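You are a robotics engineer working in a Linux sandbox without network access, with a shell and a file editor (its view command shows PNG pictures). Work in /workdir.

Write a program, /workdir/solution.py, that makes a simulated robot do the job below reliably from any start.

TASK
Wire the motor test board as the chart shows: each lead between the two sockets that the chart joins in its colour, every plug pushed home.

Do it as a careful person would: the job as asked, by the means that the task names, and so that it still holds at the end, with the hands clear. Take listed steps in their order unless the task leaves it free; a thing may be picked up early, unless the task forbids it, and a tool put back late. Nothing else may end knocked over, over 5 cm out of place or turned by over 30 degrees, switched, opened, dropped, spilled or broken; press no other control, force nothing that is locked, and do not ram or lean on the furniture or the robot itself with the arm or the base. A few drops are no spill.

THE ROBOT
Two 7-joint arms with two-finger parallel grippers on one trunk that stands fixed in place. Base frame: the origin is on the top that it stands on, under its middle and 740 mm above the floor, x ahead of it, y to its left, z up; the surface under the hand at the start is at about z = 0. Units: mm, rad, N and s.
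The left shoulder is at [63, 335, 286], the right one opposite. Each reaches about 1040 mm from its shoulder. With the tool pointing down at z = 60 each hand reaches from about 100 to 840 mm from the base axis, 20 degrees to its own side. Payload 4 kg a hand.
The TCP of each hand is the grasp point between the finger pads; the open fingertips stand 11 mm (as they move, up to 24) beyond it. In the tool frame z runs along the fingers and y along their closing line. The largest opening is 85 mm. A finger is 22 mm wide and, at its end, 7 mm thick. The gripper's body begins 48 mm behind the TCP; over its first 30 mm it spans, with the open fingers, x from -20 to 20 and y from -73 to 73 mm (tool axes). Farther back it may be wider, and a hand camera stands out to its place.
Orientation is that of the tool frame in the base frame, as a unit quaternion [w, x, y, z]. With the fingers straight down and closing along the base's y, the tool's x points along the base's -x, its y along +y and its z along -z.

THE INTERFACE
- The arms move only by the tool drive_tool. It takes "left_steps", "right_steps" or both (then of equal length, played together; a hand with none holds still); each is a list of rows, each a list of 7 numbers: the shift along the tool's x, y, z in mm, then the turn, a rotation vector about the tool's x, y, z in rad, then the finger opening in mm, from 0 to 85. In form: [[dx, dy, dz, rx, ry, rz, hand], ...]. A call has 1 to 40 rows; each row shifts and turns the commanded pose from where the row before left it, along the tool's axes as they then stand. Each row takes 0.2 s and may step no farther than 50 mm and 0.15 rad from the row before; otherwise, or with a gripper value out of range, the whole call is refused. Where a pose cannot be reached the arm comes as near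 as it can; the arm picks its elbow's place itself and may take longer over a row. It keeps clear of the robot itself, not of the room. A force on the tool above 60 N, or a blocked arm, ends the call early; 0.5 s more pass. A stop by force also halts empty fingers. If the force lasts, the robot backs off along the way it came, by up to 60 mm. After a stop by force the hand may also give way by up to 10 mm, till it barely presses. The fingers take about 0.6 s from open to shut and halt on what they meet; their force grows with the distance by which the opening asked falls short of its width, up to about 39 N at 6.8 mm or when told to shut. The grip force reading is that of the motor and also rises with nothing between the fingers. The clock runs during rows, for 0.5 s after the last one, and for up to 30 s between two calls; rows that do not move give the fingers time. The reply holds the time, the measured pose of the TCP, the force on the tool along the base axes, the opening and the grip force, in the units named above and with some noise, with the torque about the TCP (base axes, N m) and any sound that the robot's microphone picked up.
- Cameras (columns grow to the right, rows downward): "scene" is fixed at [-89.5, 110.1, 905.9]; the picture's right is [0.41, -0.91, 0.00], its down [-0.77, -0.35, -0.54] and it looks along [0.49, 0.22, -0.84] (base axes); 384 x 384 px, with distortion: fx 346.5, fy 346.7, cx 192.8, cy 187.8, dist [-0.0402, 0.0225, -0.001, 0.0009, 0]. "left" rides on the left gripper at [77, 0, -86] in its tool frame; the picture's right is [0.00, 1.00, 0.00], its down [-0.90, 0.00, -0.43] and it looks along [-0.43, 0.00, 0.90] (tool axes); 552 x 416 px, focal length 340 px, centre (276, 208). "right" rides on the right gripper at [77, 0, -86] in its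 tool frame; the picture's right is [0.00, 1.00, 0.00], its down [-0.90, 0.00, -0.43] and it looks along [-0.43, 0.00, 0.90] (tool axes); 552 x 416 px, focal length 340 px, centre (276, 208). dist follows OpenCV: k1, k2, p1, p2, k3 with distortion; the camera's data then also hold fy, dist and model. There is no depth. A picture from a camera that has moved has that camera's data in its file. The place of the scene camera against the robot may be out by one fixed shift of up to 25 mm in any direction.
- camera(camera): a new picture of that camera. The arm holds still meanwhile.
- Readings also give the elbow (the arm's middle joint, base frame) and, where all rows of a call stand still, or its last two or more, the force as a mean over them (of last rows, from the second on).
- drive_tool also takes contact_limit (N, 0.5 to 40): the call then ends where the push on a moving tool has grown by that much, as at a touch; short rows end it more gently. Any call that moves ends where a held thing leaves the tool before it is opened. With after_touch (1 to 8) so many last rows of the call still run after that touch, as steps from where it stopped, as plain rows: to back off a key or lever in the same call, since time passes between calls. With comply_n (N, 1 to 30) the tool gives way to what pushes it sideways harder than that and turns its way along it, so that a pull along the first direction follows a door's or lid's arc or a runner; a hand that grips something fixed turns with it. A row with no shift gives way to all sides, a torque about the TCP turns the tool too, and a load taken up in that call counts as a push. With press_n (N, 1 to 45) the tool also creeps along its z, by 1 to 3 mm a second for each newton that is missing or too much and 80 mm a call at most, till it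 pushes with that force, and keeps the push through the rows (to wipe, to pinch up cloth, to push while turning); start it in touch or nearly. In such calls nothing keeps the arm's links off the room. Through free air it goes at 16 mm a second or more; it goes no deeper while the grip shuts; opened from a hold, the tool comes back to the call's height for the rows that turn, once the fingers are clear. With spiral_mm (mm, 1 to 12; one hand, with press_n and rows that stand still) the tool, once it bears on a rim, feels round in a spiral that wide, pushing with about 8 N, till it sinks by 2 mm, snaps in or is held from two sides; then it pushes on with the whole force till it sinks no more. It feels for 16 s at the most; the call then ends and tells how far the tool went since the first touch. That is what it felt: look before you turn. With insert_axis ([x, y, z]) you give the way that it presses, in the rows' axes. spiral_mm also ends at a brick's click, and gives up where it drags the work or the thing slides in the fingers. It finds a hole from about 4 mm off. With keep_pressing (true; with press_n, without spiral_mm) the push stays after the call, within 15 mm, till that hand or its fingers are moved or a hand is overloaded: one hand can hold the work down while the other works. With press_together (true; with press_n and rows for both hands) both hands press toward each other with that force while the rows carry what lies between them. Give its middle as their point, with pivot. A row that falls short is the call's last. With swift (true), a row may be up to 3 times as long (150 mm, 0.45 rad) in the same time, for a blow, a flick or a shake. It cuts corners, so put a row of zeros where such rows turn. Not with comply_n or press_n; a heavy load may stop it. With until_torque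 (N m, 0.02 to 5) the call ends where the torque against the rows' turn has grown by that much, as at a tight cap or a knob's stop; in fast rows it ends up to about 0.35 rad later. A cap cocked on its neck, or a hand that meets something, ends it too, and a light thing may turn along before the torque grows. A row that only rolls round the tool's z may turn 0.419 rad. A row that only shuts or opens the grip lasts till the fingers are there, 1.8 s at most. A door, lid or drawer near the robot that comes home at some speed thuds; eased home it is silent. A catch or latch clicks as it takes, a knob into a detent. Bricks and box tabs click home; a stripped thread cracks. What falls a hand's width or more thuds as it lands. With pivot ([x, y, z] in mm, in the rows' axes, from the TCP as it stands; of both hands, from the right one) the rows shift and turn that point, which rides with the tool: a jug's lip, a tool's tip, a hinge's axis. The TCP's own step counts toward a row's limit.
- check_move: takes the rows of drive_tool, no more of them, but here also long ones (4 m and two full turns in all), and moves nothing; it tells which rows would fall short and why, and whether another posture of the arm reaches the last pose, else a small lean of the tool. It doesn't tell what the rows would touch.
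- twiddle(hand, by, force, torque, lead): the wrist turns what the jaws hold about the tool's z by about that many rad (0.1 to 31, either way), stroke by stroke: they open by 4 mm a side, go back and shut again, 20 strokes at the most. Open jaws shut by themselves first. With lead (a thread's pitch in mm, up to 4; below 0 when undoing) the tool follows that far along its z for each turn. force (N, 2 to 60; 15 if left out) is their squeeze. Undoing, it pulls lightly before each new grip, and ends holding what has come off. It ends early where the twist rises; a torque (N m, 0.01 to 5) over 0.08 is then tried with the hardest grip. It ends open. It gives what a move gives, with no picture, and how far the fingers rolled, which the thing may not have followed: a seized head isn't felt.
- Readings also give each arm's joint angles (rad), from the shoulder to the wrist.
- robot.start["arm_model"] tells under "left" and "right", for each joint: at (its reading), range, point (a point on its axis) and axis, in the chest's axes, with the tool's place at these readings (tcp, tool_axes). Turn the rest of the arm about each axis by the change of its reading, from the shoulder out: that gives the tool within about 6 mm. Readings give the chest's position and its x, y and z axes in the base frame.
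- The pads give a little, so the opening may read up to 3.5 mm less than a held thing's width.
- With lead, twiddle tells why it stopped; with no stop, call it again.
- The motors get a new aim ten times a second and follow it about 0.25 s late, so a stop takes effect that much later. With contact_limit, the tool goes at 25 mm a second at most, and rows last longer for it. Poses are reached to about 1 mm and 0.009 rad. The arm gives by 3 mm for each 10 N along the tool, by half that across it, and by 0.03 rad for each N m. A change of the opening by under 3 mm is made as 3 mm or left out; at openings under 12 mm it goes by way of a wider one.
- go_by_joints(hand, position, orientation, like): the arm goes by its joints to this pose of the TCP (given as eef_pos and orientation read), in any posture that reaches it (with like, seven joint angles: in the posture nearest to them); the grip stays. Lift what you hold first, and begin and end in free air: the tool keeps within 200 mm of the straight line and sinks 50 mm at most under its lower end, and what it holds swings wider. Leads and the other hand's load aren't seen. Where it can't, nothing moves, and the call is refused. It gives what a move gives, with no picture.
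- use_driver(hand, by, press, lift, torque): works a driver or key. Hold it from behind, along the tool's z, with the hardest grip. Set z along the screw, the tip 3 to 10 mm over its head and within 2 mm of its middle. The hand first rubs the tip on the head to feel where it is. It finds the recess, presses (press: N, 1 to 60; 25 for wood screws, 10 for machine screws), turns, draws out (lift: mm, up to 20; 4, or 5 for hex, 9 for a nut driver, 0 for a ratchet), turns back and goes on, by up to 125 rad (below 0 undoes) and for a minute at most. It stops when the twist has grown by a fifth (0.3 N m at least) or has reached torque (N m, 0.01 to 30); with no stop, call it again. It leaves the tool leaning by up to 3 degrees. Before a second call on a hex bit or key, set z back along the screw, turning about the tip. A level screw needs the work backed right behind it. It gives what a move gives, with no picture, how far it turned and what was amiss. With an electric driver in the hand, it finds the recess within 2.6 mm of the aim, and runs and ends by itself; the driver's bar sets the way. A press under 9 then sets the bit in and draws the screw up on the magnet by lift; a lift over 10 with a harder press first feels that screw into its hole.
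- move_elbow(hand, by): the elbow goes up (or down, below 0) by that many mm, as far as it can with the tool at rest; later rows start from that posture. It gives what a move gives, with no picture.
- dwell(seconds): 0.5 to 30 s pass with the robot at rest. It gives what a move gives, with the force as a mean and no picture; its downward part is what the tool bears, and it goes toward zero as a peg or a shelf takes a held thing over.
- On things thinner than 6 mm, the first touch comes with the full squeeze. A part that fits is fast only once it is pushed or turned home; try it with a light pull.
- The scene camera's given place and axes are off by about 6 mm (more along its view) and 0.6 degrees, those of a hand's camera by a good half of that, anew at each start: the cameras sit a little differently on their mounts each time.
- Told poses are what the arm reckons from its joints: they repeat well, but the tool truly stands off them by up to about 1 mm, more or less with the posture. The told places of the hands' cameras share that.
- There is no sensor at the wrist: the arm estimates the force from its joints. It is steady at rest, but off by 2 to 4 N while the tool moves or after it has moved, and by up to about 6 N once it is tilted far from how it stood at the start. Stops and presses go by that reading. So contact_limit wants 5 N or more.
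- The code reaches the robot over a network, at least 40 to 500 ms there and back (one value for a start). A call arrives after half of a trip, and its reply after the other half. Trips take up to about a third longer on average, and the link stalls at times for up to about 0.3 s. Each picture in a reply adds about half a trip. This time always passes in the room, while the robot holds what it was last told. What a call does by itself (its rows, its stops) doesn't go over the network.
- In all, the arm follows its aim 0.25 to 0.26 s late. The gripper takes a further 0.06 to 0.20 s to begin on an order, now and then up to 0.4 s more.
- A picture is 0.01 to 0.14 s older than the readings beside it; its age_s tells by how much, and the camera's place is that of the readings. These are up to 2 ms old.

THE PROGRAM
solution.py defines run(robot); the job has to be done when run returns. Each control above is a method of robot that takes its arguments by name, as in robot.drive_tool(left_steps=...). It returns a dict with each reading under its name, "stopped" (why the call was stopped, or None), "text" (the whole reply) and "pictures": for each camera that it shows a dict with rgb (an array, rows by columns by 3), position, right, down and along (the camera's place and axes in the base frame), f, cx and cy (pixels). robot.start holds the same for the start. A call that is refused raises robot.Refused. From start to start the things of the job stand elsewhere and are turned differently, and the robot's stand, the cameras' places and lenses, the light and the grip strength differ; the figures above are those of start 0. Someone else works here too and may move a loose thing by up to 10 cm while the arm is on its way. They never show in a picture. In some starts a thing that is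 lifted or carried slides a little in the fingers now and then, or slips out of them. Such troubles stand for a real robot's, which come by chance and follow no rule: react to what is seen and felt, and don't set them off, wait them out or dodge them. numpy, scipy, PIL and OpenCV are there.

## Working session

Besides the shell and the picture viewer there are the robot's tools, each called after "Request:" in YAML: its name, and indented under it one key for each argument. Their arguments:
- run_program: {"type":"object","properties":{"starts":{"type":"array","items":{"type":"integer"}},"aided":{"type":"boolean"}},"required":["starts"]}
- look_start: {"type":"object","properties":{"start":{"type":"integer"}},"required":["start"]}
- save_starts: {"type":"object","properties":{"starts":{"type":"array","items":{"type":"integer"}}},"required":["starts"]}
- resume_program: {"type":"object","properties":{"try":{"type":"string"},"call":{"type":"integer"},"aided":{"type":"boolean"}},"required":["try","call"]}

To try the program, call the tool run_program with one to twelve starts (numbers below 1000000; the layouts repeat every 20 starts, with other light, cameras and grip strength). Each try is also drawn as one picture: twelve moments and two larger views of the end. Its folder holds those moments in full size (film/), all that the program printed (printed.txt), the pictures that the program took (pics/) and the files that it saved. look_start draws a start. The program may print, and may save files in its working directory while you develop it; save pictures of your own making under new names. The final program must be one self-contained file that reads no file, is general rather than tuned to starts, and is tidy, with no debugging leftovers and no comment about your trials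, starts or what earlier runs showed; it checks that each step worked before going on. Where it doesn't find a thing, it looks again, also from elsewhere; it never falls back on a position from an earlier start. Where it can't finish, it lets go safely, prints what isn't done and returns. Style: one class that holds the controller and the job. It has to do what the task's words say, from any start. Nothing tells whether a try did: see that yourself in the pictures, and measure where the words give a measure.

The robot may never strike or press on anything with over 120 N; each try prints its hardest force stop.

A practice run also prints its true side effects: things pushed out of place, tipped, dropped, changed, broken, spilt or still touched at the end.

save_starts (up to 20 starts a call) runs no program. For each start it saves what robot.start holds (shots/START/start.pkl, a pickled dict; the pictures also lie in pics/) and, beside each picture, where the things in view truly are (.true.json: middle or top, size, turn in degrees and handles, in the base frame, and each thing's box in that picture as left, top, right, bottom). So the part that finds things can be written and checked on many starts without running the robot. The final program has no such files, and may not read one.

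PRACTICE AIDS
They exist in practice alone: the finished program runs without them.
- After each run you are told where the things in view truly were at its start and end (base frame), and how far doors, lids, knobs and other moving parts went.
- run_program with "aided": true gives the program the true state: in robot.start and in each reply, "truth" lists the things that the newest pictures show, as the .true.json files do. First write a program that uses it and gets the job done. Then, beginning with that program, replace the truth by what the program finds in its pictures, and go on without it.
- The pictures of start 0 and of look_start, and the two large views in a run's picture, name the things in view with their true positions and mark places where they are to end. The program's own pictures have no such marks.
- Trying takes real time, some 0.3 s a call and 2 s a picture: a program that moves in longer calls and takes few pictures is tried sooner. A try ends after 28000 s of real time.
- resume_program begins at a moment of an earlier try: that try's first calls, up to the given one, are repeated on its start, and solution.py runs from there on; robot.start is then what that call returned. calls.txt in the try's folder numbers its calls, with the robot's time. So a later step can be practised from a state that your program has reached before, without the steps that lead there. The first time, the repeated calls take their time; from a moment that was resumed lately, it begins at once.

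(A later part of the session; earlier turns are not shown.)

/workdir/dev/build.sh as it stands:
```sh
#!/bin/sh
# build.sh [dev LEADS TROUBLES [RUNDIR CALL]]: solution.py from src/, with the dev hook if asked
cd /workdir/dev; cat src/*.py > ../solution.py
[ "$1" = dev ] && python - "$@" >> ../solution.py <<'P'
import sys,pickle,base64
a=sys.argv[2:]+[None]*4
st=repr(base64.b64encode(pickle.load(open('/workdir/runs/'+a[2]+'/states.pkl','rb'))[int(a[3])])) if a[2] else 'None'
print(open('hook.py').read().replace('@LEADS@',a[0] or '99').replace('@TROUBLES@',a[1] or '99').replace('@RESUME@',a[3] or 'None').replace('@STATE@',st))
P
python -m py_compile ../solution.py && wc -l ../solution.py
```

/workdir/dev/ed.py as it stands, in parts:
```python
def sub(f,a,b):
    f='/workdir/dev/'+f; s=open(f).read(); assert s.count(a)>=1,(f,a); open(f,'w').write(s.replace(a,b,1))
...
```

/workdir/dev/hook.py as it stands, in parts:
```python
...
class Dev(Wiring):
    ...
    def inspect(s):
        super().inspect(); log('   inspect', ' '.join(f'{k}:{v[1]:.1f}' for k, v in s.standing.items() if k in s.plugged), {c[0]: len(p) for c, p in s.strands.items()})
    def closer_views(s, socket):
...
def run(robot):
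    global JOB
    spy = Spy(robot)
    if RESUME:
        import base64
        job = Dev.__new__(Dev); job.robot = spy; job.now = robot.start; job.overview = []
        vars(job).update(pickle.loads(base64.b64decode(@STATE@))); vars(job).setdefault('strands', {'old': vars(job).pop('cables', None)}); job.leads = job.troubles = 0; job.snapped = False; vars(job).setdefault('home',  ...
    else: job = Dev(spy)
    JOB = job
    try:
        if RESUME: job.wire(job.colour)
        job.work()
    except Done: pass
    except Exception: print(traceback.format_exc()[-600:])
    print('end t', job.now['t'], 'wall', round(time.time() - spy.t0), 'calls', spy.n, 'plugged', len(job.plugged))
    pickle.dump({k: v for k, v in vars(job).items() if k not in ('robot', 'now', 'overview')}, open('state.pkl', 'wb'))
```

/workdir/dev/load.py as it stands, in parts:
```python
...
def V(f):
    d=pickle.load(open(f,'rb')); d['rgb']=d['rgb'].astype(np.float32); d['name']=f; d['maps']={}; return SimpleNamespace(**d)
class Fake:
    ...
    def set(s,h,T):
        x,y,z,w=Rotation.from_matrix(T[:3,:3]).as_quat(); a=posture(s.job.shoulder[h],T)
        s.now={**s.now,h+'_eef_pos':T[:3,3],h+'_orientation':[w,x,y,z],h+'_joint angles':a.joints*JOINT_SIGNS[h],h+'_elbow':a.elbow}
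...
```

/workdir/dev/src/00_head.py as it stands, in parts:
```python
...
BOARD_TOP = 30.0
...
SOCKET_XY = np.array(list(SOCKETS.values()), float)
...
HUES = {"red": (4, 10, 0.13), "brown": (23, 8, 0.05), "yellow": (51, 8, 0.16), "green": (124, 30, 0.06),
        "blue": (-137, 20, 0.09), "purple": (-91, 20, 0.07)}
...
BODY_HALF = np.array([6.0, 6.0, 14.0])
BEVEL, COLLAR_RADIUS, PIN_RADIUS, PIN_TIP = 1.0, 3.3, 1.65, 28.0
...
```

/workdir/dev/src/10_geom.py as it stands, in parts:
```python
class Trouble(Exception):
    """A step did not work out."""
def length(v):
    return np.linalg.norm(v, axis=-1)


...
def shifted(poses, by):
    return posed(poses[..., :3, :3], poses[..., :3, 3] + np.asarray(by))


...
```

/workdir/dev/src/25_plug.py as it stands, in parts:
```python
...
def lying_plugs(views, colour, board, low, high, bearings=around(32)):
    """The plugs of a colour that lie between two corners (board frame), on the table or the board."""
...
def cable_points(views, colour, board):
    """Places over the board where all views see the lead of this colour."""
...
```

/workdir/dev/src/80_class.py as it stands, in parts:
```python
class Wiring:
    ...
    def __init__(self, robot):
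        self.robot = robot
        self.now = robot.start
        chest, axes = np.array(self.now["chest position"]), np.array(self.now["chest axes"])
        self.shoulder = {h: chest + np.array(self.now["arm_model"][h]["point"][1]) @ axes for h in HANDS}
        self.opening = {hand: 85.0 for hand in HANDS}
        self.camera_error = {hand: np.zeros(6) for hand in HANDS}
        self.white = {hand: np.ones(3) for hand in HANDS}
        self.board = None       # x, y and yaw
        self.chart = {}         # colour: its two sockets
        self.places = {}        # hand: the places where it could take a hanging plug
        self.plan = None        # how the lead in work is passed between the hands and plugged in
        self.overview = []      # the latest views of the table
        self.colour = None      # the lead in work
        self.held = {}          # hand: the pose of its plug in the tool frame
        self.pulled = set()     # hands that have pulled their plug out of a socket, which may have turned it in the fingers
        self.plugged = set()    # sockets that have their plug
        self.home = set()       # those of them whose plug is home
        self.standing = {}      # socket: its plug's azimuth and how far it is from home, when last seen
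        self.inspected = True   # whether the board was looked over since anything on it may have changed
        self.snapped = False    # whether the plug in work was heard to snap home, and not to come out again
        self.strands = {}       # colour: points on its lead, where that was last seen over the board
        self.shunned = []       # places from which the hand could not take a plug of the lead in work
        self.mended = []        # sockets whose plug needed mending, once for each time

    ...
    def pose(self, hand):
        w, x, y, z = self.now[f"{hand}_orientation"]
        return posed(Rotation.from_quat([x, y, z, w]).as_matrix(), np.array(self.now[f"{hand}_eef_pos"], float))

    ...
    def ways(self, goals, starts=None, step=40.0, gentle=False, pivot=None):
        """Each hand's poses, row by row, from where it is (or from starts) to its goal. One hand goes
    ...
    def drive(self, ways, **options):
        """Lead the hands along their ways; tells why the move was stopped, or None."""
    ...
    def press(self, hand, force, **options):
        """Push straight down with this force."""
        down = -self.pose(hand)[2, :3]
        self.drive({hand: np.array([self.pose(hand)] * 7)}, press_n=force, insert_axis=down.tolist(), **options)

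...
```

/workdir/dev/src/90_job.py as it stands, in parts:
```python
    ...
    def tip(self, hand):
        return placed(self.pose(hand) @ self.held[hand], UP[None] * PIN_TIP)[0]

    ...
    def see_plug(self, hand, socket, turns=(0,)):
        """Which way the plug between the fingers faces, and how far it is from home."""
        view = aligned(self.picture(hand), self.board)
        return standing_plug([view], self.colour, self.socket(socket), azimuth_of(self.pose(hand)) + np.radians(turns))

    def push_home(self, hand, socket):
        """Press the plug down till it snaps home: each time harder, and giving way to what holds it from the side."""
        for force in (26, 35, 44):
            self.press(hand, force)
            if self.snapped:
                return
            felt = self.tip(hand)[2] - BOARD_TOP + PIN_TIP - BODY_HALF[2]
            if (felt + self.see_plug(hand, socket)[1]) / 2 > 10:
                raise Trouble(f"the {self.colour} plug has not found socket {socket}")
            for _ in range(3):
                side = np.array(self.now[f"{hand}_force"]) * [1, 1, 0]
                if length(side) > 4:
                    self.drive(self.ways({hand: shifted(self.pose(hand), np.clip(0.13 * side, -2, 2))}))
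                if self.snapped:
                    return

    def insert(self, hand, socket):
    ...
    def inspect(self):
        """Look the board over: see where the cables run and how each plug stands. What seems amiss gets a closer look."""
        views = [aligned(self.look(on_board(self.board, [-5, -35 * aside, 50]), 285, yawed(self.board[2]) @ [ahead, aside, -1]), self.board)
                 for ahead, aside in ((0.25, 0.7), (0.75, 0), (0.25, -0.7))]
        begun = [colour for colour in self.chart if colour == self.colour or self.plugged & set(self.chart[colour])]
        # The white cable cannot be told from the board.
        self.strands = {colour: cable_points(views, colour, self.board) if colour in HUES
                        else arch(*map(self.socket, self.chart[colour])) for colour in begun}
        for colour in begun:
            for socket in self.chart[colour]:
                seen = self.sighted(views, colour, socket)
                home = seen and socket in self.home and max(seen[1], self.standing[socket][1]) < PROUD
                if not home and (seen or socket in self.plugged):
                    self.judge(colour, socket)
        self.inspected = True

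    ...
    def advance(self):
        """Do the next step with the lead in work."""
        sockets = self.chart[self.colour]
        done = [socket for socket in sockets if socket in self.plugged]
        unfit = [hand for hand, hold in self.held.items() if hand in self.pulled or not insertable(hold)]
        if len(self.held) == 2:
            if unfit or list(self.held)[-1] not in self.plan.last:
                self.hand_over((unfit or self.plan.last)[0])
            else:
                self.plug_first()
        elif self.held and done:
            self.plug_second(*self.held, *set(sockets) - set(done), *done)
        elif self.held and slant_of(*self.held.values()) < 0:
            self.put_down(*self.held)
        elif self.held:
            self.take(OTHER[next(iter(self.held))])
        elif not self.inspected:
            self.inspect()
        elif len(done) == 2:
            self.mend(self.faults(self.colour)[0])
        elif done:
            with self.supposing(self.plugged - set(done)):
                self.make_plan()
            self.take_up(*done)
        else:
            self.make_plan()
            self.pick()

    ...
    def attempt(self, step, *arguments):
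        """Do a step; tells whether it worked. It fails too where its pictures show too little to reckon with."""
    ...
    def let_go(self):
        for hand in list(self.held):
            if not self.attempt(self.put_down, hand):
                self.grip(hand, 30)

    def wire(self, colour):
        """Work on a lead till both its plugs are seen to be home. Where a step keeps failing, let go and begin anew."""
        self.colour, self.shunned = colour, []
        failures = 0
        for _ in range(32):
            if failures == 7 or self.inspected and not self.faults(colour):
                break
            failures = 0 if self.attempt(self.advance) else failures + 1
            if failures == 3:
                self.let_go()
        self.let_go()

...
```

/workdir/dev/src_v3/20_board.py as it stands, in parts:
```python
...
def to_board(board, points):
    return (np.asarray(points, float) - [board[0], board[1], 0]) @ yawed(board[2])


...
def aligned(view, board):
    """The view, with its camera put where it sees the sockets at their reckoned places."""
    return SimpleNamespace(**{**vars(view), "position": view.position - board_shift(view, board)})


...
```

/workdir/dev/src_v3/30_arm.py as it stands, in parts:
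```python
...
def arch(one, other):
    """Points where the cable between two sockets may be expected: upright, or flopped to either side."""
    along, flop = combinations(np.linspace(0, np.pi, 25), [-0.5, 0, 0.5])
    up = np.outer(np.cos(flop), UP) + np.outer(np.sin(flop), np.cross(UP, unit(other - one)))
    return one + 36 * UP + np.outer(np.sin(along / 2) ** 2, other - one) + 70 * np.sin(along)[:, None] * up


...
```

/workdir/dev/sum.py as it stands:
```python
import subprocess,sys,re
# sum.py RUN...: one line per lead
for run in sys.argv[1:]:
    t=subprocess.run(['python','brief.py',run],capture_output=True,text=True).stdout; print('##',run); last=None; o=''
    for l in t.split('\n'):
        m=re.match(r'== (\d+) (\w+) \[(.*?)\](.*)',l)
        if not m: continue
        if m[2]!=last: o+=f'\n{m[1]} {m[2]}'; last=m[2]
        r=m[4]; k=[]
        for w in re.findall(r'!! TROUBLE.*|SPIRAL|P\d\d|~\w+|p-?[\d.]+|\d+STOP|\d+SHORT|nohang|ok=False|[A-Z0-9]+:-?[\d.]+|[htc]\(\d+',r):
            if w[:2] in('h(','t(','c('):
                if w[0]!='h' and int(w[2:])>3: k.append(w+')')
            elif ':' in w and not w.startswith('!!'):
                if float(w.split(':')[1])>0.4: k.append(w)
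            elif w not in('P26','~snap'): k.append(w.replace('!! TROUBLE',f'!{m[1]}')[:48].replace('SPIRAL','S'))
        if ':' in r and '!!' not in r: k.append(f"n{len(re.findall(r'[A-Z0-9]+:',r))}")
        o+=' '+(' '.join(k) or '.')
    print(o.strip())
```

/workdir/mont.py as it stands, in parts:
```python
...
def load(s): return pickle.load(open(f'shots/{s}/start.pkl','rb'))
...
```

View /workdir/view/a.png

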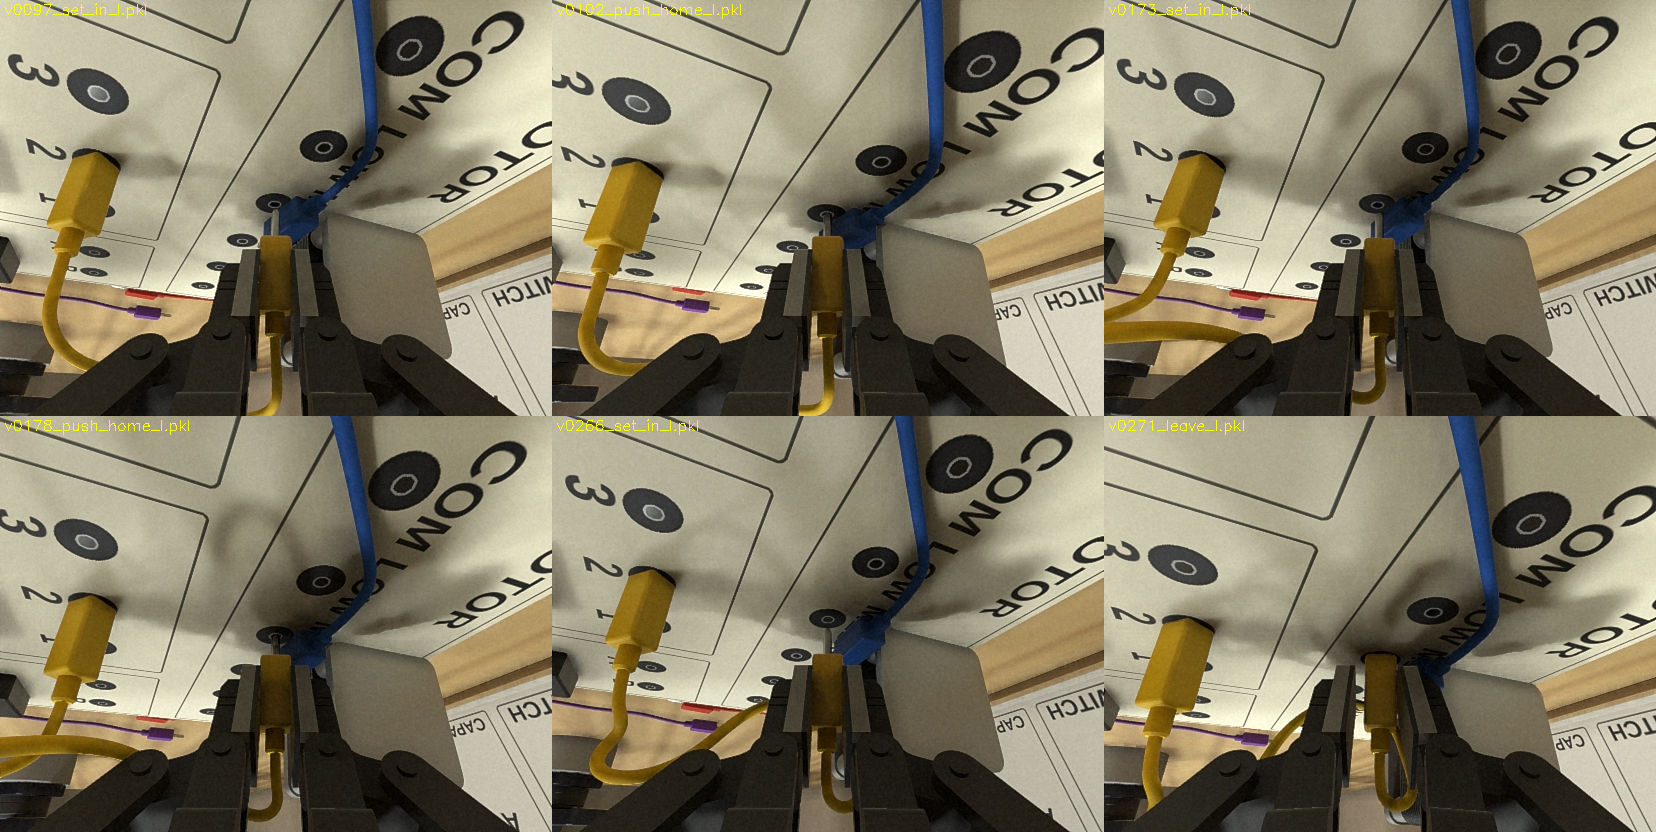

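```bash
cd /workdir/dev; export OMP_NUM_THREADS=1; cat > t_loose.py <<'EOF'
from load import *
import pickle
for d in sorted(glob.glob('/workdir/runs/0[23][2580]_*')):
    fs=sorted(glob.glob(d+'/v*_survey_*.pkl')+glob.glob(d+'/v*_inspect_*.pkl')+glob.glob(d+'/v*_find_board_*.pkl')+glob.glob(d+'/v*_pinch_*.pkl'))[:26]
    first={}; out=[]; done=set()
    for f in fs:
        v=pickle.load(open(f,'rb'))
        if v['board'] is None: continue
        for t in v['truth'] or []:
            n=t['name']
            if not n.endswith(' lead'): continue
            c=np.array(t['centre']); col=n.split()[0]
            if col==v['colour'] and 'pinch' in f: done.add(col)
            if col in done: continue
            if col not in first:
                first[col]=c
                if c[2]>12: out.append(f"{col} starts high {to_board(v['board'],c).round()}")
            elif length(c-first[col])>25:
                out.append(f"{col} moved {length(c-first[col]):.0f} by call {v['call']} to {to_board(v['board'],c).round()}"); first[col]=c
    if out: print(os.path.basename(d),out)
EOF
python t_loose.py; cat src/25_plug.py
```

```text
022_start21 ['brown moved 38 by call 103 to [-53. 280.   3.]']
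022_start35 ['white starts high [ -15. -144.   17.]']
025_start57 ['white moved 47 by call 187 to [  33. -169.    3.]']
028_start61 ['brown moved 40 by call 104 to [-50. 283.   3.]']
035_start1015 ['white starts high [ -16. -145.   17.]']
035_start1057 ['white moved 55 by call 183 to [  26. -163.    3.]']
035_start77 ['white moved 48 by call 190 to [  38. -160.    3.]']
035_start80 ['blue moved 88 by call 109 to [  4. 113.  29.]']


# Places (along a plug's pin, across it) on its body and collar, and beside the one with the given number.
ON_PLUG = np.array([*itertools.product((-10, -3.5, 3.5, 10), (-3, 3)), (-18, 0)])
BY_PLUG = np.array([*itertools.product((-10, -3.5, 3.5, 10), (-11.5, 11.5)), (-22, -8), (-22, 8), (21, -4.5), (21, 4.5), (21, 0)])
BY_WHICH = [*range(8), 0, 1, 6, 7, 6]


def plug_scores(views, colour, middles, pins):
    """How well plugs with these middles and pin directions match each view; nan outside it.
    A plug has its lead's colour, is even along its length and stands out from all round it."""
    scores = []
    for view in views:
        across = unit(np.cross(pins, middles - view.position))
        middle = project(view, middles)
        steps = np.stack([project(view, middles + way) - middle for way in (pins, across)], 1)
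        on, by = (middle[:, None] + pattern @ steps for pattern in (ON_PLUG, BY_PLUG))
        inside, outside = (sample(shaded(view), pixels) for pixels in (on, by))
        uneven = length(inside[:, 2:8] - inside[:, :6]).mean(1, keepdims=True)
        contrast = length(inside[:, BY_WHICH] - outside)
        contrast = contrast / (contrast + 2 * uneven + 0.6)
        own, others = (sample(coloured(view, colour), pixels) for pixels in (on, by))
        contrast *= 1 - (0.15 if "white" in colour else 0.6) * others
        if colour != "white":
            contrast = np.maximum(contrast, 0.85 * (own[:, BY_WHICH] - others))
        score = (contrast.mean(1) + contrast[:, :8].min(1) / 3 + contrast[:, 10:].min(1) / 3) * own.mean(1) / 1.4
        scores.append(np.where(in_sight(view, middles), score, np.nan))
    return np.array(scores)


def in_sight(view, points):
    """Whether points lie in the picture, and not where the open fingers show in it."""
    pixels = project(view, points)
    aside, below = np.abs(pixels[..., 0] - view.centre[0]), pixels[..., 1] - view.centre[1]
    return in_picture(view, pixels, 10) & ((below < 45) | (aside < 100))


def agreed(scores):
    """The views' mean score, lowered by their worst one and where few of them see the place."""
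    count = np.isfinite(scores).sum(0)
    worst = np.nan_to_num(scores, nan=1.0).min(0)
    return (np.nansum(scores, 0) + worst * (count > 0)) / (count + 1 + 0.3 * (count < len(scores)))


def find_plugs(views, colour, places, pins, most=2, least=0.3):
    """The best plugs of a colour among these places and pin directions, as (score, middle, pin)."""
    hits = agreed(np.array([np.where(in_sight(view, places), sample(coloured(view, colour), project(view, places)), np.nan)
                            for view in views]))
    places = places[hits > 0.25]
    for some, kept in ((pins[::3], 2500), (pins, 0)):
        if not len(places):
            return []
        scores = np.array([agreed(plug_scores(views, colour, places, np.broadcast_to(pin, places.shape))) for pin in some])
        if kept:
            places = places[np.argsort(-scores.max(0))[:kept]]
    pins, scores = pins[scores.argmax(0)], scores.max(0)
    found = []
    while len(found) < most and scores.max() > least:
        best = scores.argmax()
        found.append((scores[best], places[best], pins[best]))
        scores[length(places - places[best]) < 26] = 0
    return found


def plug_outline(eye):
    """Points on the edges of a plug as seen from eye (in its frame): place, way outwards, and
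    whether the plug's colour ends there."""
    points, ways, ends = [], [], []
    for along, (a, b) in enumerate(((1, 2), (0, 2), (0, 1))):
        for signs in itertools.product((-1, 1), repeat=2):
            corner = np.zeros(3)
            corner[[a, b]] = signs * (BODY_HALF[[a, b]] - BEVEL)
            facing = signs * unit(eye - corner)[[a, b]]
            inner = facing.min() > 0.3
            if facing.max() > 0 and (inner or facing.min() < 0):
                way = unit(np.cross(np.eye(3)[along], eye - corner))
                way *= np.sign(way @ corner)
                edge = corner + 0.75 * BEVEL * (unit(np.sign(corner)) if inner else way)
                for share in np.linspace(-0.75, 0.75, 7 if along == 2 else 4):
                    points.append(edge + np.eye(3)[along] * BODY_HALF[along] * share)
                    ways.append(way)
                    ends.append(not inner)
    across = unit(np.cross(UP, eye))
    onward = np.cross(unit(eye), across)
    for along, way in [*itertools.product((21, 23, 25), (across, -across))] + [(PIN_TIP - PIN_RADIUS, onward)] * 2:
        points.append(UP * along + way * PIN_RADIUS)
        ways.append(way)
        ends.append(False)
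    for along, way in itertools.product((-19.5, -21), (across, -across)):
        points.append(UP * along + way * COLLAR_RADIUS)
        ways.append(way)
        ends.append(False)
    return np.array(points), np.array(ways), np.array(ends)


def plug_edges(view, colour, plug, reach):
    """The outline's points, their image normals, the edges found near them and how clear those are."""
    points, ways, ends = plug_outline((view.position - plug[:3, 3]) @ plug[:3, :3])
    pixels = project(view, placed(plug, points))
    normals = project(view, placed(plug, points + ways)) - pixels
    scale, normals = length(normals).mean(), unit(normals)
    offsets = np.arange(-16, 16.1, 0.5)
    lines = pixels[:, None] + normals[:, None] * offsets[:, None]
    shades = sample(cv2.GaussianBlur(view.rgb, (0, 0), 0.6), lines)
    own = sample(coloured(view, colour), lines)
    change = length(np.roll(shades, 1, 1) - np.roll(shades, -1, 1))
    border = np.where(ends[:, None], 0.1 + np.maximum(np.roll(own, 4, 1) - np.roll(own, -4, 1), 0), 0.5)
    window = np.where(ends, reach, min(reach, 1.0))[:, None] * scale + 0.5
    strength = (change / np.sqrt(4 * shades.mean(-1) + 40) * border
                * np.exp(-(offsets / window) ** 2 / 2) * (np.abs(offsets) < 14))
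    shift = offsets[strength.argmax(1)]
    for _ in range(3):
        near = change ** 2 * np.exp(-(offsets - shift[:, None]) ** 2 / 2) + 1e-9
        shift = near @ offsets / near.sum(1)
    clear = np.tanh(strength.max(1) / 0.5) * np.where(ends, 1.0, 0.5) * in_picture(view, pixels, 4)
    return points, normals, pixels + normals * shift[:, None], clear


def fit_plug(views, colour, plug, leeway, expected=None):
    """Fit a plug's pose to its edges in the views. It is held to the expected pose (else the
    first) by leeway: mm along and rad about that pose's own axes. Gives the pose and its support."""
    expected = plug if expected is None else expected
    back = np.linalg.inv(expected) @ plug
    state = np.concatenate([back[:3, 3], turn_of(back[:3, :3])])
    nudges = np.vstack([np.zeros(6), np.eye(6) * 1e-3])
    for reach in (2.5, 2.0, 1.4, 1.0, 0.7, 0.7):
        poses = expected @ posed(turned((state + nudges)[:, 3:]), (state + nudges)[:, :3])
        edges = [plug_edges(view, colour, poses[0], reach) for view in views]
        misses = np.concatenate([dot(project(view, placed(poses, points)) - found, normals)
                                 for view, (points, normals, found, _) in zip(views, edges)], 1)
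        clear = np.concatenate([edge[3] for edge in edges])
        slopes, step = (misses[1:] - misses[0]).T / 1e-3, np.zeros(6)
        for _ in range(3):
            weights = clear / (1 + ((misses[0] + slopes @ step) / reach) ** 2)
            step = -np.linalg.solve((slopes.T * weights) @ slopes + np.diag(np.power(leeway, -2.0)),
                                    (slopes.T * weights) @ misses[0] + state * np.power(leeway, -2.0))
        state += step
    support = weights.sum() / sum(len(edge[3]) for edge in edges)
    return expected @ posed(turned(state[3:]), state[:3]), support


def lying_plugs(views, colour, board, low, high, bearings=around(32)):
    """The plugs of a colour that lie between two corners (board frame), on the table or the board."""
    x, y, z = combinations(np.arange(low[0], high[0], 2.5), np.arange(low[1], high[1], 2.5), [8.0, BOARD_TOP + 8])
    places = np.column_stack([x, y, z])
    raised = np.all(np.abs(places[:, :2]) < BOARD_HALF + 3, 1)
    free = box_gaps(places, np.concatenate([BOARD_BOXES[1:], BENCH_BOXES[1:]])) > 2
    places = on_board(board, places[free & (raised == (z > BOARD_TOP))])
    if colour == "white":
        colour = "lying white"
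        for view in views:
            view.maps[colour] = np.where(board_mask(view, board), coloured(view, "pure white"), coloured(view, "white"))
    plugs = []
    for score, middle, pin in find_plugs(views, colour, places, heading(bearings), most=5, least=0.45):
        seeing, either = [view for view in views if in_sight(view, middle)], []
        for way in (way for way in (pin, -pin) if np.max(heading(bearings) @ way) > 0.98):
            plug, support = fit_plug(seeing, colour, posed(frame(way, UP), middle - 2 * UP), [2, 4, 4, 0.3, 0.04, 0.03])
            either.append(SimpleNamespace(pose=plug, merit=score + support + 0.4 * cable_behind(seeing, colour, plug)))
        plugs.append(max(either, key=lambda plug: plug.merit))
    return [plug for plug in plugs if plug.merit > 1.2]


def cable_behind(views, colour, plug):
    """How clearly (0 to 1) the views show a cable leaving the back of a plug."""
    bends = np.array([0, *(np.multiply.outer([0.15, 0.3], np.exp(1j * around(8)))).ravel()])
    along = np.arange(4, 25, 4)
    sideways = np.outer(bends, along)
    points = placed(plug, np.stack([sideways.real, sideways.imag, 0 * sideways.real - 22 - along], -1))
    scores = []
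    for view in views:
        across = 4.5 * unit(np.cross(plug[:3, 2], plug[:3, 3] - view.position))
        middle, *flanks = (sample(shaded(view), project(view, points + side * across)) for side in (0, -1, 1))
        contrast = np.minimum(*(length(middle - flank) for flank in flanks))
        scores.append(np.tanh(contrast) * sample(coloured(view, colour), project(view, points)))
    return np.mean(scores, (0, 2)).max()


def hanging_plug(views, colour, centre, least):
    """The pose of the plug that hangs near this place; None if none with the least merit is seen."""
    def best_fit(guesses):
        fits = [(0, 0, None)]
        for (score, middle, pin), roll in itertools.product(guesses, np.radians([0, 30, 60])):
            plug, support = fit_plug(views, colour, posed(frame(pin, heading(roll)), middle), [5, 5, 5, 0.25, 0.25, 0.3])
            fits.append((score + 1.5 * support + cable_behind(views, colour, plug) / 2 - length(middle - centre) / 200, score, plug))
        return max(fits, key=lambda fit: fit[0])

    span = np.arange(-45, 46, 3)
    places = centre + np.column_stack(combinations(span, span, np.arange(-24, 43, 3)))
    tilt, way = combinations(np.radians([15, 32, 48]), around(10))
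    pins = np.vstack([-UP, heading(way) * np.sin(tilt)[:, None] - UP * np.cos(tilt)[:, None]])
    merit, score, plug = best_fit(find_plugs(views, colour, places, pins, most=5, least=0.33))
    if plug is not None:        # A faint plug may be fitted too far along or too slanting: try round it.
        merit, _, plug = best_fit((score, plug[:3, 3] + by * pin, pin)
                                  for pin in (plug[:3, 2], unit(plug[:3, 2] - UP)) for by in (-7, 0, 7))
    return plug if merit > least else None


def standing_plug(views, colour, socket, azimuths=np.radians(np.arange(0, 90, 6))):
    """Which way the plug in a socket faces, and how far it is from home."""
    heights, options = np.arange(-1, 16, 0.25), []
    for azimuth in azimuths:
        plugs = posed(frame(-UP, heading(azimuth)), socket + np.outer(BODY_HALF[2] + heights, UP))
        sides, levels = np.zeros((2, len(heights)))
        for view in (view for view in views if in_sight(view, socket + np.outer([0, 32], UP)).all()):
            points, ways, ends = plug_outline((view.position - plugs[0, :3, 3]) @ plugs[0, :3, :3])
            inner, outer, far = (project(view, placed(plugs, points + side * ways)) for side in (-0.8, 0.8, 1.8))
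            steps = length(sample(shaded(view), inner) - sample(shaded(view), outer))
            own, beyond = (sample(coloured(view, colour), pixels) for pixels in (inner, far))
            if colour == "white":
                weights = own * (1 - np.max([sample(coloured(view, other), pixels)
                                             for other in set(HUES) - {"brown"} for pixels in (inner, outer)], 0))
            else:
                weights = np.where(ends, np.maximum(own - beyond, 0) + 0.1, 0.3 * own)
            scores = weights * steps / (steps + 3) * (points[:, 2] <= BODY_HALF[2]) / len(points)
            sides += scores.sum(1)
            levels += scores @ (np.abs(ways[:, 2]) + 0.1) * (1 - heights / 60)
        options.append((levels.max() + sides[levels.argmax()], azimuth, heights[levels.argmax()]))
    return max(options)[1:]


def occupied(views, colour, socket):
    """How much more clearly (-1 to 1) the views show a plug of this colour on a socket than the socket's face."""
    ring, beside = socket + np.multiply.outer([5, 11], heading(around(12)))
    body = socket + np.outer(np.arange(6, 25, 3), UP)
    views = [view for view in views if in_sight(view, socket)]
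    plug = sum(sample(coloured(view, colour), project(view, body)).mean() for view in views) / (len(views) + 1)
    return plug - max([socket_face(view, ring, beside).mean() for view in views], default=0)


def cable_points(views, colour, board):
    """Places over the board where all views see the lead of this colour."""
    places = on_board(board, np.column_stack(combinations(np.arange(-130, 81, 2.5), np.arange(-150, 151, 2.5),
                                                          np.arange(BOARD_TOP + 2, 165, 2.5))))
    for view in views:
        places = places[sample(coloured(view, colour), project(view, places)) > 0.4]
    return np.unique(np.round(places / 6), axis=0) * 6


def clutter(views, colour, plug):
    """The share of the ground on and beside a lying plug that other leads take up."""
    y, z = combinations(np.arange(-22, 23, 2), np.arange(-14, 15, 2))
    shares = [1.0]
    for view in (view for view in views if in_sight(view, plug[:3, 3])):
        pixels = project(view, placed(plug, np.column_stack([0 * y, y, z])))
        likes = {other: sample(coloured(view, other), pixels) for other in COLOURS}
        own, shades = likes.pop(colour), sample(shaded(view), pixels)
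        unlike = length(shades - np.median(shades[np.abs(y) > 10], 0)) > 1.5
        shares.append(np.mean(unlike & (own < 0.5) & (np.max(list(likes.values()), 0) > 0.5)))
    return min(shares)
```

```bash
cd /workdir/dev; export OMP_NUM_THREADS=1; cat > /tmp/a.py <<'EOF'
from load import *
import pickle
for f in sorted(glob.glob('/workdir/runs/035_start80/v0[01]*.pkl'))[:36]:
    v=pickle.load(open(f,'rb'))
    print(os.path.basename(f),v['t'],[ (t['name'],np.round(t['centre']).tolist()) for t in v['truth'] or [] if t['name'].startswith('blue')])
EOF
PYTHONPATH=. python /tmp/a.py | cut -c1-200; cat ../runs/035_start80/printed.txt | tail -12; ls ../runs/035_start80 | grep -v "^v0"
```

```text
Trouble: the yellow plug has not found socket MED
Trouble: no way to bring the yellow plug to MED
Trouble: the yellow plug has not found socket MED
Trouble: the yellow plug has not found socket MED
Trouble: the yellow plug has not found socket MED
Trouble: a plug has slipped from the fingers
end t 1573.2 wall 2417 calls 807 plugged 14
calls.txt
film
film.png
log.txt
pics
printed.txt
solution.py
state.pkl
states.pklTraceback (most recent call last):
  File "/tmp/a.py", line 1, in <module>
    from load import *
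  File "/workdir/dev/load.py", line 3, in <module>
    exec(compile(''.join(open(f).read() for f in sorted(glob.glob('/workdir/dev/src/*.py'))),'/workdir/solution.py','exec'))
    ~~~~^^^^^^^^^^^^^^^^^^^^^^^^^^^^^^^^^^^^^^^^^^^^^^^^^^^^^^^^^^^^^^^^^^^^^^^^^^^^^^^^^^^^^^^^^^^^^^^^^^^^^^^^^^^^^^^^^^^^
  File "/workdir/solution.py", line 13, in <module>
    import cv2
ModuleNotFoundError: No module named 'cv2'
```

```bash
cd /workdir/dev; export OMP_NUM_THREADS=1; cp /tmp/a.py t_tmp.py; python t_tmp.py | cut -c1-200
```

```text
v0003_find_board_l.pkl 10.0 [('blue lead', [548.0, 418.0, 3.0]), ('blue plug', [474.0, 512.0, 6.0]), ('blue plug', [624.0, 327.0, 6.0])]
v0005_find_board_l.pkl 13.0 [('blue lead', [548.0, 418.0, 3.0]), ('blue plug', [474.0, 512.0, 6.0]), ('blue plug', [624.0, 327.0, 6.0])]
v0008_find_board_l.pkl 18.8 [('blue lead', [548.0, 418.0, 3.0]), ('blue plug', [474.0, 512.0, 6.0]), ('blue plug', [624.0, 327.0, 6.0])]
v0011_find_board_l.pkl 23.0 [('blue lead', [548.0, 418.0, 3.0]), ('blue plug', [474.0, 512.0, 6.0]), ('blue plug', [624.0, 327.0, 6.0])]
v0014_find_board_r.pkl 33.3 [('blue lead', [548.0, 418.0, 3.0]), ('blue plug', [474.0, 512.0, 6.0]), ('blue plug', [624.0, 327.0, 6.0])]
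v0016_find_board_r.pkl 36.0 [('blue lead', [548.0, 418.0, 3.0]), ('blue plug', [474.0, 512.0, 6.0]), ('blue plug', [624.0, 327.0, 6.0])]
v0019_find_board_r.pkl 40.5 [('blue lead', [548.0, 418.0, 3.0]), ('blue plug', [474.0, 512.0, 6.0]), ('blue plug', [624.0, 327.0, 6.0])]
v0022_find_board_r.pkl 44.7 [('blue lead', [548.0, 418.0, 3.0]), ('blue plug', [474.0, 512.0, 6.0]), ('blue plug', [624.0, 327.0, 6.0])]
v0026_read_chart_l.pkl 57.2 [('blue lead', [548.0, 418.0, 3.0]), ('blue plug', [474.0, 512.0, 6.0]), ('blue plug', [624.0, 327.0, 6.0])]
v0029_survey_r.pkl 75.7 [('blue lead', [548.0, 418.0, 3.0]), ('blue plug', [474.0, 512.0, 6.0]), ('blue plug', [624.0, 327.0, 6.0])]
v0031_survey_r.pkl 77.4 [('blue lead', [548.0, 418.0, 3.0]), ('blue plug', [474.0, 512.0, 6.0]), ('blue plug', [624.0, 327.0, 6.0])]
v0034_survey_l.pkl 85.5 [('blue lead', [548.0, 418.0, 3.0]), ('blue plug', [474.0, 512.0, 6.0]), ('blue plug', [624.0, 327.0, 6.0])]
v0036_survey_l.pkl 88.0 [('blue lead', [548.0, 418.0, 3.0]), ('blue plug', [474.0, 512.0, 6.0]), ('blue plug', [624.0, 327.0, 6.0])]
v0038_pinch_l.pkl 91.8 [('blue lead', [548.0, 418.0, 3.0]), ('blue plug', [474.0, 512.0, 6.0]), ('blue plug', [624.0, 327.0, 6.0])]
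v0040_pinch_l.pkl 94.8 [('blue lead', [548.0, 418.0, 3.0]), ('blue plug', [474.0, 512.0, 6.0]), ('blue plug', [624.0, 327.0, 6.0])]
v0048_watch_r.pkl 114.7 [('blue lead', [530.0, 336.0, 29.0]), ('blue plug', [513.0, 449.0, 8.0]), ('blue plug', [491.0, 235.0, 36.0])]
v0050_watch_r.pkl 116.5 [('blue lead', [530.0, 336.0, 29.0]), ('blue plug', [513.0, 449.0, 8.0]), ('blue plug', [491.0, 235.0, 36.0])]
v0052_watch_r.pkl 119.5 [('blue lead', [530.0, 336.0, 29.0]), ('blue plug', [513.0, 449.0, 8.0]), ('blue plug', [491.0, 235.0, 36.0])]
v0054_close_in_r.pkl 122.1 [('blue lead', [530.0, 336.0, 29.0]), ('blue plug', [513.0, 449.0, 8.0]), ('blue plug', [491.0, 235.0, 36.0])]
v0056_close_in_r.pkl 123.6 [('blue lead', [530.0, 336.0, 29.0]), ('blue plug', [513.0, 449.0, 8.0]), ('blue plug', [491.0, 235.0, 36.0])]
v0058_take_r.pkl 125.4 [('blue lead', [530.0, 336.0, 29.0]), ('blue plug', [513.0, 449.0, 8.0]), ('blue plug', [491.0, 235.0, 36.0])]
v0065_watch_l.pkl 135.1 [('blue lead', [530.0, 336.0, 29.0]), ('blue plug', [513.0, 449.0, 8.0]), ('blue plug', [491.0, 235.0, 36.0])]
v0067_watch_l.pkl 136.9 [('blue lead', [530.0, 336.0, 29.0]), ('blue plug', [513.0, 449.0, 8.0]), ('blue plug', [491.0, 235.0, 36.0])]
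v0069_watch_l.pkl 139.7 [('blue lead', [530.0, 336.0, 29.0]), ('blue plug', [513.0, 449.0, 8.0]), ('blue plug', [491.0, 235.0, 36.0])]
v0071_watch_l.pkl 142.6 [('blue lead', [530.0, 336.0, 29.0]), ('blue plug', [513.0, 449.0, 8.0]), ('blue plug', [491.0, 235.0, 36.0])]
v0073_watch_l.pkl 145.4 [('blue lead', [530.0, 336.0, 29.0]), ('blue plug', [513.0, 449.0, 8.0]), ('blue plug', [491.0, 235.0, 36.0])]
v0075_close_in_l.pkl 148.0 [('blue lead', [530.0, 336.0, 29.0]), ('blue plug', [513.0, 449.0, 8.0]), ('blue plug', [491.0, 235.0, 36.0])]
v0077_close_in_l.pkl 149.5 [('blue lead', [530.0, 336.0, 29.0]), ('blue plug', [513.0, 449.0, 8.0]), ('blue plug', [491.0, 235.0, 36.0])]
v0079_take_l.pkl 151.1 [('blue lead', [530.0, 336.0, 29.0]), ('blue plug', [513.0, 449.0, 8.0]), ('blue plug', [491.0, 235.0, 36.0])]
v0082_plug_first_l.pkl 156.1 [('blue lead', [530.0, 336.0, 29.0]), ('blue plug', [513.0, 449.0, 8.0]), ('blue plug', [491.0, 235.0, 36.0])]
v0083_plug_first_r.pkl 156.1 [('blue lead', [530.0, 336.0, 29.0]), ('blue plug', [513.0, 449.0, 8.0]), ('blue plug', [491.0, 235.0, 36.0])]
v0086_set_in_r.pkl 159.6 [('blue lead', [530.0, 336.0, 29.0]), ('blue plug', [513.0, 449.0, 8.0]), ('blue plug', [491.0, 235.0, 36.0])]
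v0091_leave_r.pkl 165.6 [('blue lead', [530.0, 336.0, 29.0]), ('blue plug', [513.0, 449.0, 8.0]), ('blue plug', [491.0, 235.0, 36.0])]
v0093_plug_second_l.pkl 172.7 [('blue lead', [530.0, 336.0, 29.0]), ('blue plug', [513.0, 449.0, 8.0]), ('blue plug', [491.0, 235.0, 36.0])]
v0097_set_in_l.pkl 183.4 [('blue lead', [530.0, 336.0, 29.0]), ('blue plug', [513.0, 449.0, 8.0]), ('blue plug', [491.0, 235.0, 36.0])]
v0102_push_home_l.pkl 202.1 [('blue lead', [530.0, 336.0, 29.0]), ('blue plug', [513.0, 449.0, 8.0]), ('blue plug', [492.0, 234.0, 36.0])]
```

```bash
cd /workdir/dev; export OMP_NUM_THREADS=1; cat load.py | head -40; cat > t_stray.py <<'EOF'
from load import *
import pickle,sys,time
CH={'blue':('COM','N'),'white':('LOW','1'),'yellow':('MED','2'),'red':('HIGH','3'),'purple':('RUN','B'),'green':('START','A'),'brown':('L','IN')}
n=0;t0=time.time()
for d in sorted(glob.glob('/workdir/runs/'+sys.argv[1])):
    fs=sorted(glob.glob(d+'/v*_inspect_*.pkl'))
    for i in range(0,len(fs)-2,3):
        vs=[V(f) for f in fs[i:i+3]]; board=vs[0].board
        vs=[aligned(v,board) for v in vs]
        for c in CH:
            if c==vs[0].colour or vs[0].plugged & set(CH[c]): continue
            n+=1
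            ps=lying_plugs(vs,c,board,(-105,-125),(60,125))
            cp=to_board(board,cable_points(vs,c,board)) if c!='white' else np.zeros((0,3))
            low=cp[cp[:,2]<45]; near=(length(low[:,None,:2]-SOCKET_XY).min(1,initial=99)<14).sum()
            if ps or near: print(os.path.basename(d),vs[0].call,c,[(to_board(board,p.pose[:3,3]).round().tolist(),round(p.merit,2)) for p in ps],len(cp),near,flush=True)
print(n,time.time()-t0)
EOF
(python t_stray.py '035_start[78]*' > /tmp/s1.txt 2>&1 &) ; timeout 560 python t_stray.py '035_start1*' > /tmp/s2.txt 2>&1; cat /tmp/s1.txt /tmp/s2.txt | cut -c1-200
```

```text
import glob,pickle,time,os,sys
for _f in sorted(glob.glob('/workdir/dev/src/*.py')): pass
exec(compile(''.join(open(f).read() for f in sorted(glob.glob('/workdir/dev/src/*.py'))),'/workdir/solution.py','exec'))
np.set_printoptions(precision=2,suppress=True,linewidth=170)
def V(f):
    d=pickle.load(open(f,'rb')); d['rgb']=d['rgb'].astype(np.float32); d['name']=f; d['maps']={}; return SimpleNamespace(**d)
class Fake:
    """ideal robot for dry runs"""
    class Refused(Exception): pass
    def __init__(s,n):
        s.start=pickle.load(open(f'/workdir/shots/{n}/start.pkl','rb')); s.start['text']=''; s.now=dict(s.start); s.rows=0
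        s.job=None
    def set(s,h,T):
        x,y,z,w=Rotation.from_matrix(T[:3,:3]).as_quat(); a=posture(s.job.shoulder[h],T)
        s.now={**s.now,h+'_eef_pos':T[:3,3],h+'_orientation':[w,x,y,z],h+'_joint angles':a.joints*JOINT_SIGNS[h],h+'_elbow':a.elbow}
    def drive_tool(s,**kw):
        for h in HANDS:
            if h+'_steps' in kw:
                T=s.job.pose(h); W=[]
                for r in kw[h+'_steps']:
                    assert np.linalg.norm(r[:3])<=50 and np.linalg.norm(r[3:6])<=.15
                    T=T@posed(turned(r[3:6]),np.array(r[:3])); W.append(T)
                s.set(h,T); W=np.array(W); s.rows+=len(W); a=posture(s.job.shoulder[h],W)
                s.worst=min(getattr(s,'worst',9),a.ease.min()); s.gap=min(getattr(s,'gap',999),s.job.room(h,W,40).min())
        return s.now
    def camera(s,camera): return s.now
    def dwell(s,seconds): return s.now
BOARDS={0:(450,260,-45),1:(380,192,-45),2:(344,153,-45),3:(281,-50,0),4:(333,-100,0),5:(334,3,0),14:(450,335,-45),16:(283,-94,0),19:(485,299,-45)}
import json
def truth(n):
    out={}
    for f in glob.glob(f'/workdir/shots/{n%20}/pics/*.true.json'):
        for t in json.load(open(f))['things']:
            if t['name'].endswith('plug'): out[(t['name'].split()[0],*t['centre'])]=t
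    return [(k[0],np.array(k[1:]),t) for k,t in out.items()]
def load_run(d):
    st=pickle.load(open(d+'/state.pkl','rb')); vs=[V(f) for f in sorted(glob.glob(d+'/v*.pkl'))]
    return st,vs,int(d.rstrip('/').split('start')[-1])
def survey():
    for d in sorted(glob.glob('/workdir/runs/009_start*')+glob.glob('/workdir/runs/010_start*')):
035_start77 112 blue [] 26 15
035_start77 190 blue [] 51 21
035_start77 190 brown [] 48 2
035_start77 289 blue [] 25 12
035_start77 289 brown [] 55 3
035_start77 366 blue [] 23 10
035_start77 366 brown [] 53 5
035_start77 444 blue [] 27 8
035_start77 444 brown [] 42 3
035_start77 522 brown [] 40 1
035_start78 106 blue [] 15 7
035_start78 186 blue [] 18 2
035_start78 186 brown [] 53 2
035_start78 269 blue [] 15 5
035_start78 269 brown [] 67 2
035_start78 346 blue [] 17 4
035_start78 429 blue [] 19 2
035_start78 429 brown [] 54 1
035_start78 508 brown [] 45 1
035_start80 109 blue [([51.0, 17.0, 36.0], np.float64(1.33))] 404 54
035_start80 201 blue [([52.0, 16.0, 36.0], np.float64(1.34))] 328 67
035_start80 275 blue [] 297 38
035_start80 380 blue [] 197 32
035_start80 380 brown [] 39 2
035_start80 460 blue [] 176 29
035_start80 536 blue [] 159 27
035_start80 536 brown [] 39 3
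035_start80 612 blue [] 155 22
035_start80 612 brown [] 37 2
035_start80 711 brown [] 26 1
035_start89 108 blue [] 39 18
035_start89 203 blue [] 23 17
035_start89 203 brown [] 45 3
035_start89 278 blue [] 21 13
035_start89 278 brown [] 40 3
035_start89 352 blue [] 20 10
035_start89 352 brown [] 47 3
035_start89 434 blue [] 9 7
035_start89 434 brown [] 43 3
035_start89 505 brown [] 50 3
96 18.888816118240356
035_start1003 111 blue [] 66 5
035_start1003 207 blue [] 10 3
035_start1003 207 brown [] 21 2
035_start1003 281 blue [] 15 10
035_start1003 281 brown [] 21 2
035_start1003 359 blue [] 15 6
035_start1003 359 brown [] 26 1
035_start1003 438 blue [] 9 4
035_start1003 438 brown [] 34 3
035_start1003 517 brown [] 26 1
035_start1008 111 blue [] 76 36
035_start1008 202 blue [] 68 31
035_start1008 202 brown [] 56 2
035_start1008 283 blue [] 60 29
035_start1008 283 brown [] 34 1
035_start1008 395 blue [] 40 22
035_start1008 395 brown [] 45 2
035_start1008 483 blue [] 35 19
035_start1015 107 blue [] 100 20
035_start1015 189 blue [] 99 16
035_start1015 189 brown [] 41 4
035_start1015 275 blue [] 75 18
035_start1015 275 brown [] 30 2
035_start1015 356 blue [] 102 12
035_start1015 356 brown [] 30 2
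035_start1015 430 blue [] 66 6
035_start1015 430 brown [] 39 4
035_start1015 508 brown [] 36 5
035_start1018 104 blue [] 68 41
035_start1018 187 blue [] 49 29
035_start1018 187 brown [] 36 3
035_start1018 266 blue [] 53 26
035_start1018 266 brown [] 42 4
035_start1018 350 blue [] 41 19
035_start1018 350 brown [] 49 3
035_start1018 433 blue [] 59 10
035_start1018 433 brown [] 47 2
035_start1018 510 brown [] 25 1
035_start1036 114 blue [] 873 82
035_start1036 191 blue [] 829 109
035_start1036 208 blue [] 929 94
035_start1036 293 blue [] 747 78
035_start1036 366 blue [] 1035 63
035_start1036 440 blue [] 711 27
035_start1036 440 brown [] 33 1
035_start1047 107 blue [] 35 11
035_start1047 187 blue [] 68 17
035_start1047 187 brown [] 43 5
035_start1047 265 blue [] 64 18
035_start1047 265 brown [] 45 6
035_start1047 349 blue [] 69 11
035_start1047 349 brown [] 48 5
035_start1047 425 blue [] 50 2
035_start1047 425 brown [] 44 5
035_start1047 501 brown [] 47 6
035_start1056 116 blue [] 16 7
035_start1056 195 blue [] 40 13
035_start1056 271 blue [] 39 19
035_start1056 271 brown [] 45 1
035_start1056 354 blue [] 59 8
035_start1056 354 brown [] 38 2
035_start1056 434 blue [] 44 3
035_start1057 107 blue [] 36 19
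035_start1057 183 blue [] 38 19
035_start1057 183 brown [] 93 3
035_start1057 273 blue [] 33 12
035_start1057 273 brown [] 100 3
035_start1057 349 blue [] 39 9
035_start1057 349 brown [] 126 3
035_start1057 429 blue [] 29 9
035_start1057 429 brown [] 127 1
035_start1057 508 brown [] 96 2
172 37.67362117767334
```

```bash
cd /workdir/dev; cp -r src src_v4; cat > e6.py <<'EOF'
from ed import sub
sub('src/80_class.py', """        self.shunned = []  """, """        self.strays = set()     # colours of loose leads that were seen to lie among the sockets
        self.shunned = []  """)
sub('src/90_job.py', '''        for force in (26, 35, 44):
            self.press(hand, force)
            if self.snapped:
                return
            felt = self.tip(hand)[2] - BOARD_TOP + PIN_TIP - BODY_HALF[2]
            if (felt + self.see_plug(hand, socket)[1]) / 2 > 10:
                raise Trouble(f"the {self.colour} plug has not found socket {socket}")
            for _ in range(3):
                side = np.array(self.now[f"{hand}_force"]) * [1, 1, 0]
                if length(side) > 4:
                    self.drive(self.ways({hand: shifted(self.pose(hand), np.clip(0.13 * side, -2, 2))}))
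                if self.snapped:
                    return
''', '''        for force in (26, 35, 44):
            self.press(hand, force)
            felt = self.tip(hand)[2] - BOARD_TOP + PIN_TIP - BODY_HALF[2]
            if not self.snapped and (felt + self.see_plug(hand, socket)[1]) / 2 > 10:
                raise Trouble(f"the {self.colour} plug does not go into socket {socket}")
            for _ in range(3):
                side = np.array(self.now[f"{hand}_force"]) * [1, 1, 0]
                if not self.snapped and length(side) > 4:
                    self.drive(self.ways({hand: shifted(self.pose(hand), np.clip(0.13 * side, -2, 2))}))
            if self.snapped:        # The snap comes a little before the end of its way.
                self.press(hand, force)
                return
''')
sub('src/90_job.py', '''        # The white cable cannot be told from the board.
        self.strands = {colour: cable_points(views, colour, self.board) if colour in HUES
                        else arch(*map(self.socket, self.chart[colour])) for colour in begun}
''', '''        self.strays = {colour for colour in self.chart if colour not in begun
                       and lying_plugs(views, colour, self.board, SOCKET_XY.min(0) - 20, SOCKET_XY.max(0) + 20)}
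        # The white cable cannot be told from the board.
        self.strands = {colour: cable_points(views, colour, self.board) if colour in HUES
                        else arch(*map(self.socket, self.chart[colour])) for colour in [*begun, *self.strays]}
''')
sub('src/90_job.py', '''        elif len(done) == 2:
''', '''        elif self.strays:
            self.clear_away(self.strays.pop())
        elif len(done) == 2:
''')
sub('src/90_job.py', '''    def wire(self, colour):
        """Work on a lead till both its plugs are seen to be home. Where a step keeps failing, let go and begin anew."""
        self.colour, self.shunned = colour, []
''', '''    def clear_away(self, stray):
        """Take a loose lead off the board, where it is in the way."""
        colour, self.colour, self.overview = self.colour, stray, []
        for _ in range(3):
            if not self.held:
                self.attempt(self.pick)
        self.let_go()
        self.colour = colour

    def wire(self, colour):
        """Work on a lead till both its plugs are seen to be home. Where a step keeps failing, let go and begin anew."""
        self.colour, self.shunned = colour, []
        self.strays.discard(colour)
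''')
sub('hook.py', "vars(job).setdefault('home', set(job.plugged))", "vars(job).setdefault('home', set(job.plugged)); vars(job).setdefault('strays', set()); vars(job).setdefault('pulled', set())")
sub('hook.py', "for c, p in s.strands.items()})", "for c, p in s.strands.items()}, s.strays or '')")
EOF
python e6.py; grep -n "^== 1[01]" ../runs/035_start80/log.txt; grep -n "has not found" sum.py
```

```text
143:== 103 advance yellow held=['left'] plugged=['2']
151:== 107 advance yellow held=[] plugged=['2']
163:== 114 advance yellow held=[] plugged=['2']
```

```bash
cd /workdir/dev; ./build.sh dev 1 14 035_start80 107
```

```text
2100 ../solution.py
```

Request:
resume_program:
  try: "035_start80"
  call: 107
  aided: true

```text
start 80: the program ran to its end; ended at 692 s after 194 calls; force stops 0; side effects: none; picture: runs/037_start80/film.png
truly, at the start (base frame, mm): blue lead middle [548.0, 418.0, 3.0]; blue plug middle [474.0, 512.0, 6.0], turned 39.0 degrees; blue plug middle [624.0, 327.0, 6.0], turned 41.0 degrees; brown lead middle [714.0, 374.0, 3.0]; brown plug middle [610.0, 433.0, 6.0], turned 61.0 degrees; brown plug middle [818.0, 316.0, 6.0], turned 61.0 degrees; white lead middle [358.0, 128.0, 3.0]; white plug middle [268.0, 205.0, 6.0], turned 50.0 degrees; white plug middle [449.0, 51.0, 6.0], turned 50.0 degrees; yellow lead middle [618.0, 318.0, 3.0]; yellow plug middle [563.0, 423.0, 6.0], turned 29.0 degrees; yellow plug middle [677.0, 215.0, 6.0], turned 30.0 degrees; red lead middle [369.0, 11.0, 3.0]; red plug middle [301.0, 109.0, 6.0], turned 35.0 degrees; red plug middle [438.0, -86.0, 6.0], turned 35.0 degrees; green lead middle [641.0, 504.0, 3.0]
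truly, at the end (base frame, mm): blue lead middle [530.0, 467.0, 6.0]; blue plug middle [444.0, 547.0, 8.0], turned -45.0 degrees; blue plug middle [606.0, 382.0, 6.0], turned -4.0 degrees; brown lead middle [714.0, 374.0, 3.0]; brown plug middle [610.0, 433.0, 6.0], turned 61.0 degrees; brown plug middle [818.0, 316.0, 6.0], turned 61.0 degrees; white lead middle [320.0, 30.0, 5.0]; white plug middle [402.0, -56.0, 6.0], turned -136.0 degrees; white plug middle [239.0, 115.0, 7.0], turned -137.0 degrees; yellow lead middle [458.0, 253.0, 67.0]; yellow plug middle [438.0, 293.0, 41.0], turned -91.0 degrees; yellow plug middle [489.0, 246.0, 41.0], turned 70.0 degrees; red lead middle [369.0, 11.0, 3.0]; red plug middle [301.0, 109.0, 6.0], turned 35.0 degrees; red plug middle [438.0, -86.0, 6.0], turned 35.0 degrees; green lead middle [641.0, 504.0, 3.0]
Trouble: a move was stopped: stopped in row 6 (right hand): the arm was blocked (upper arm on something outside); the commanded pose is now the measured one
Trouble: a move was stopped: stopped in row 6 (right hand): the arm was blocked (upper arm on something outside); the commanded pose is now the measured one
Trouble: a move was stopped: stopped in row 7 (right hand): the arm was blocked (upper arm on something outside); the commanded pose is now the measured one
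end t 691.9 wall 573 calls 301 plugged 2
```

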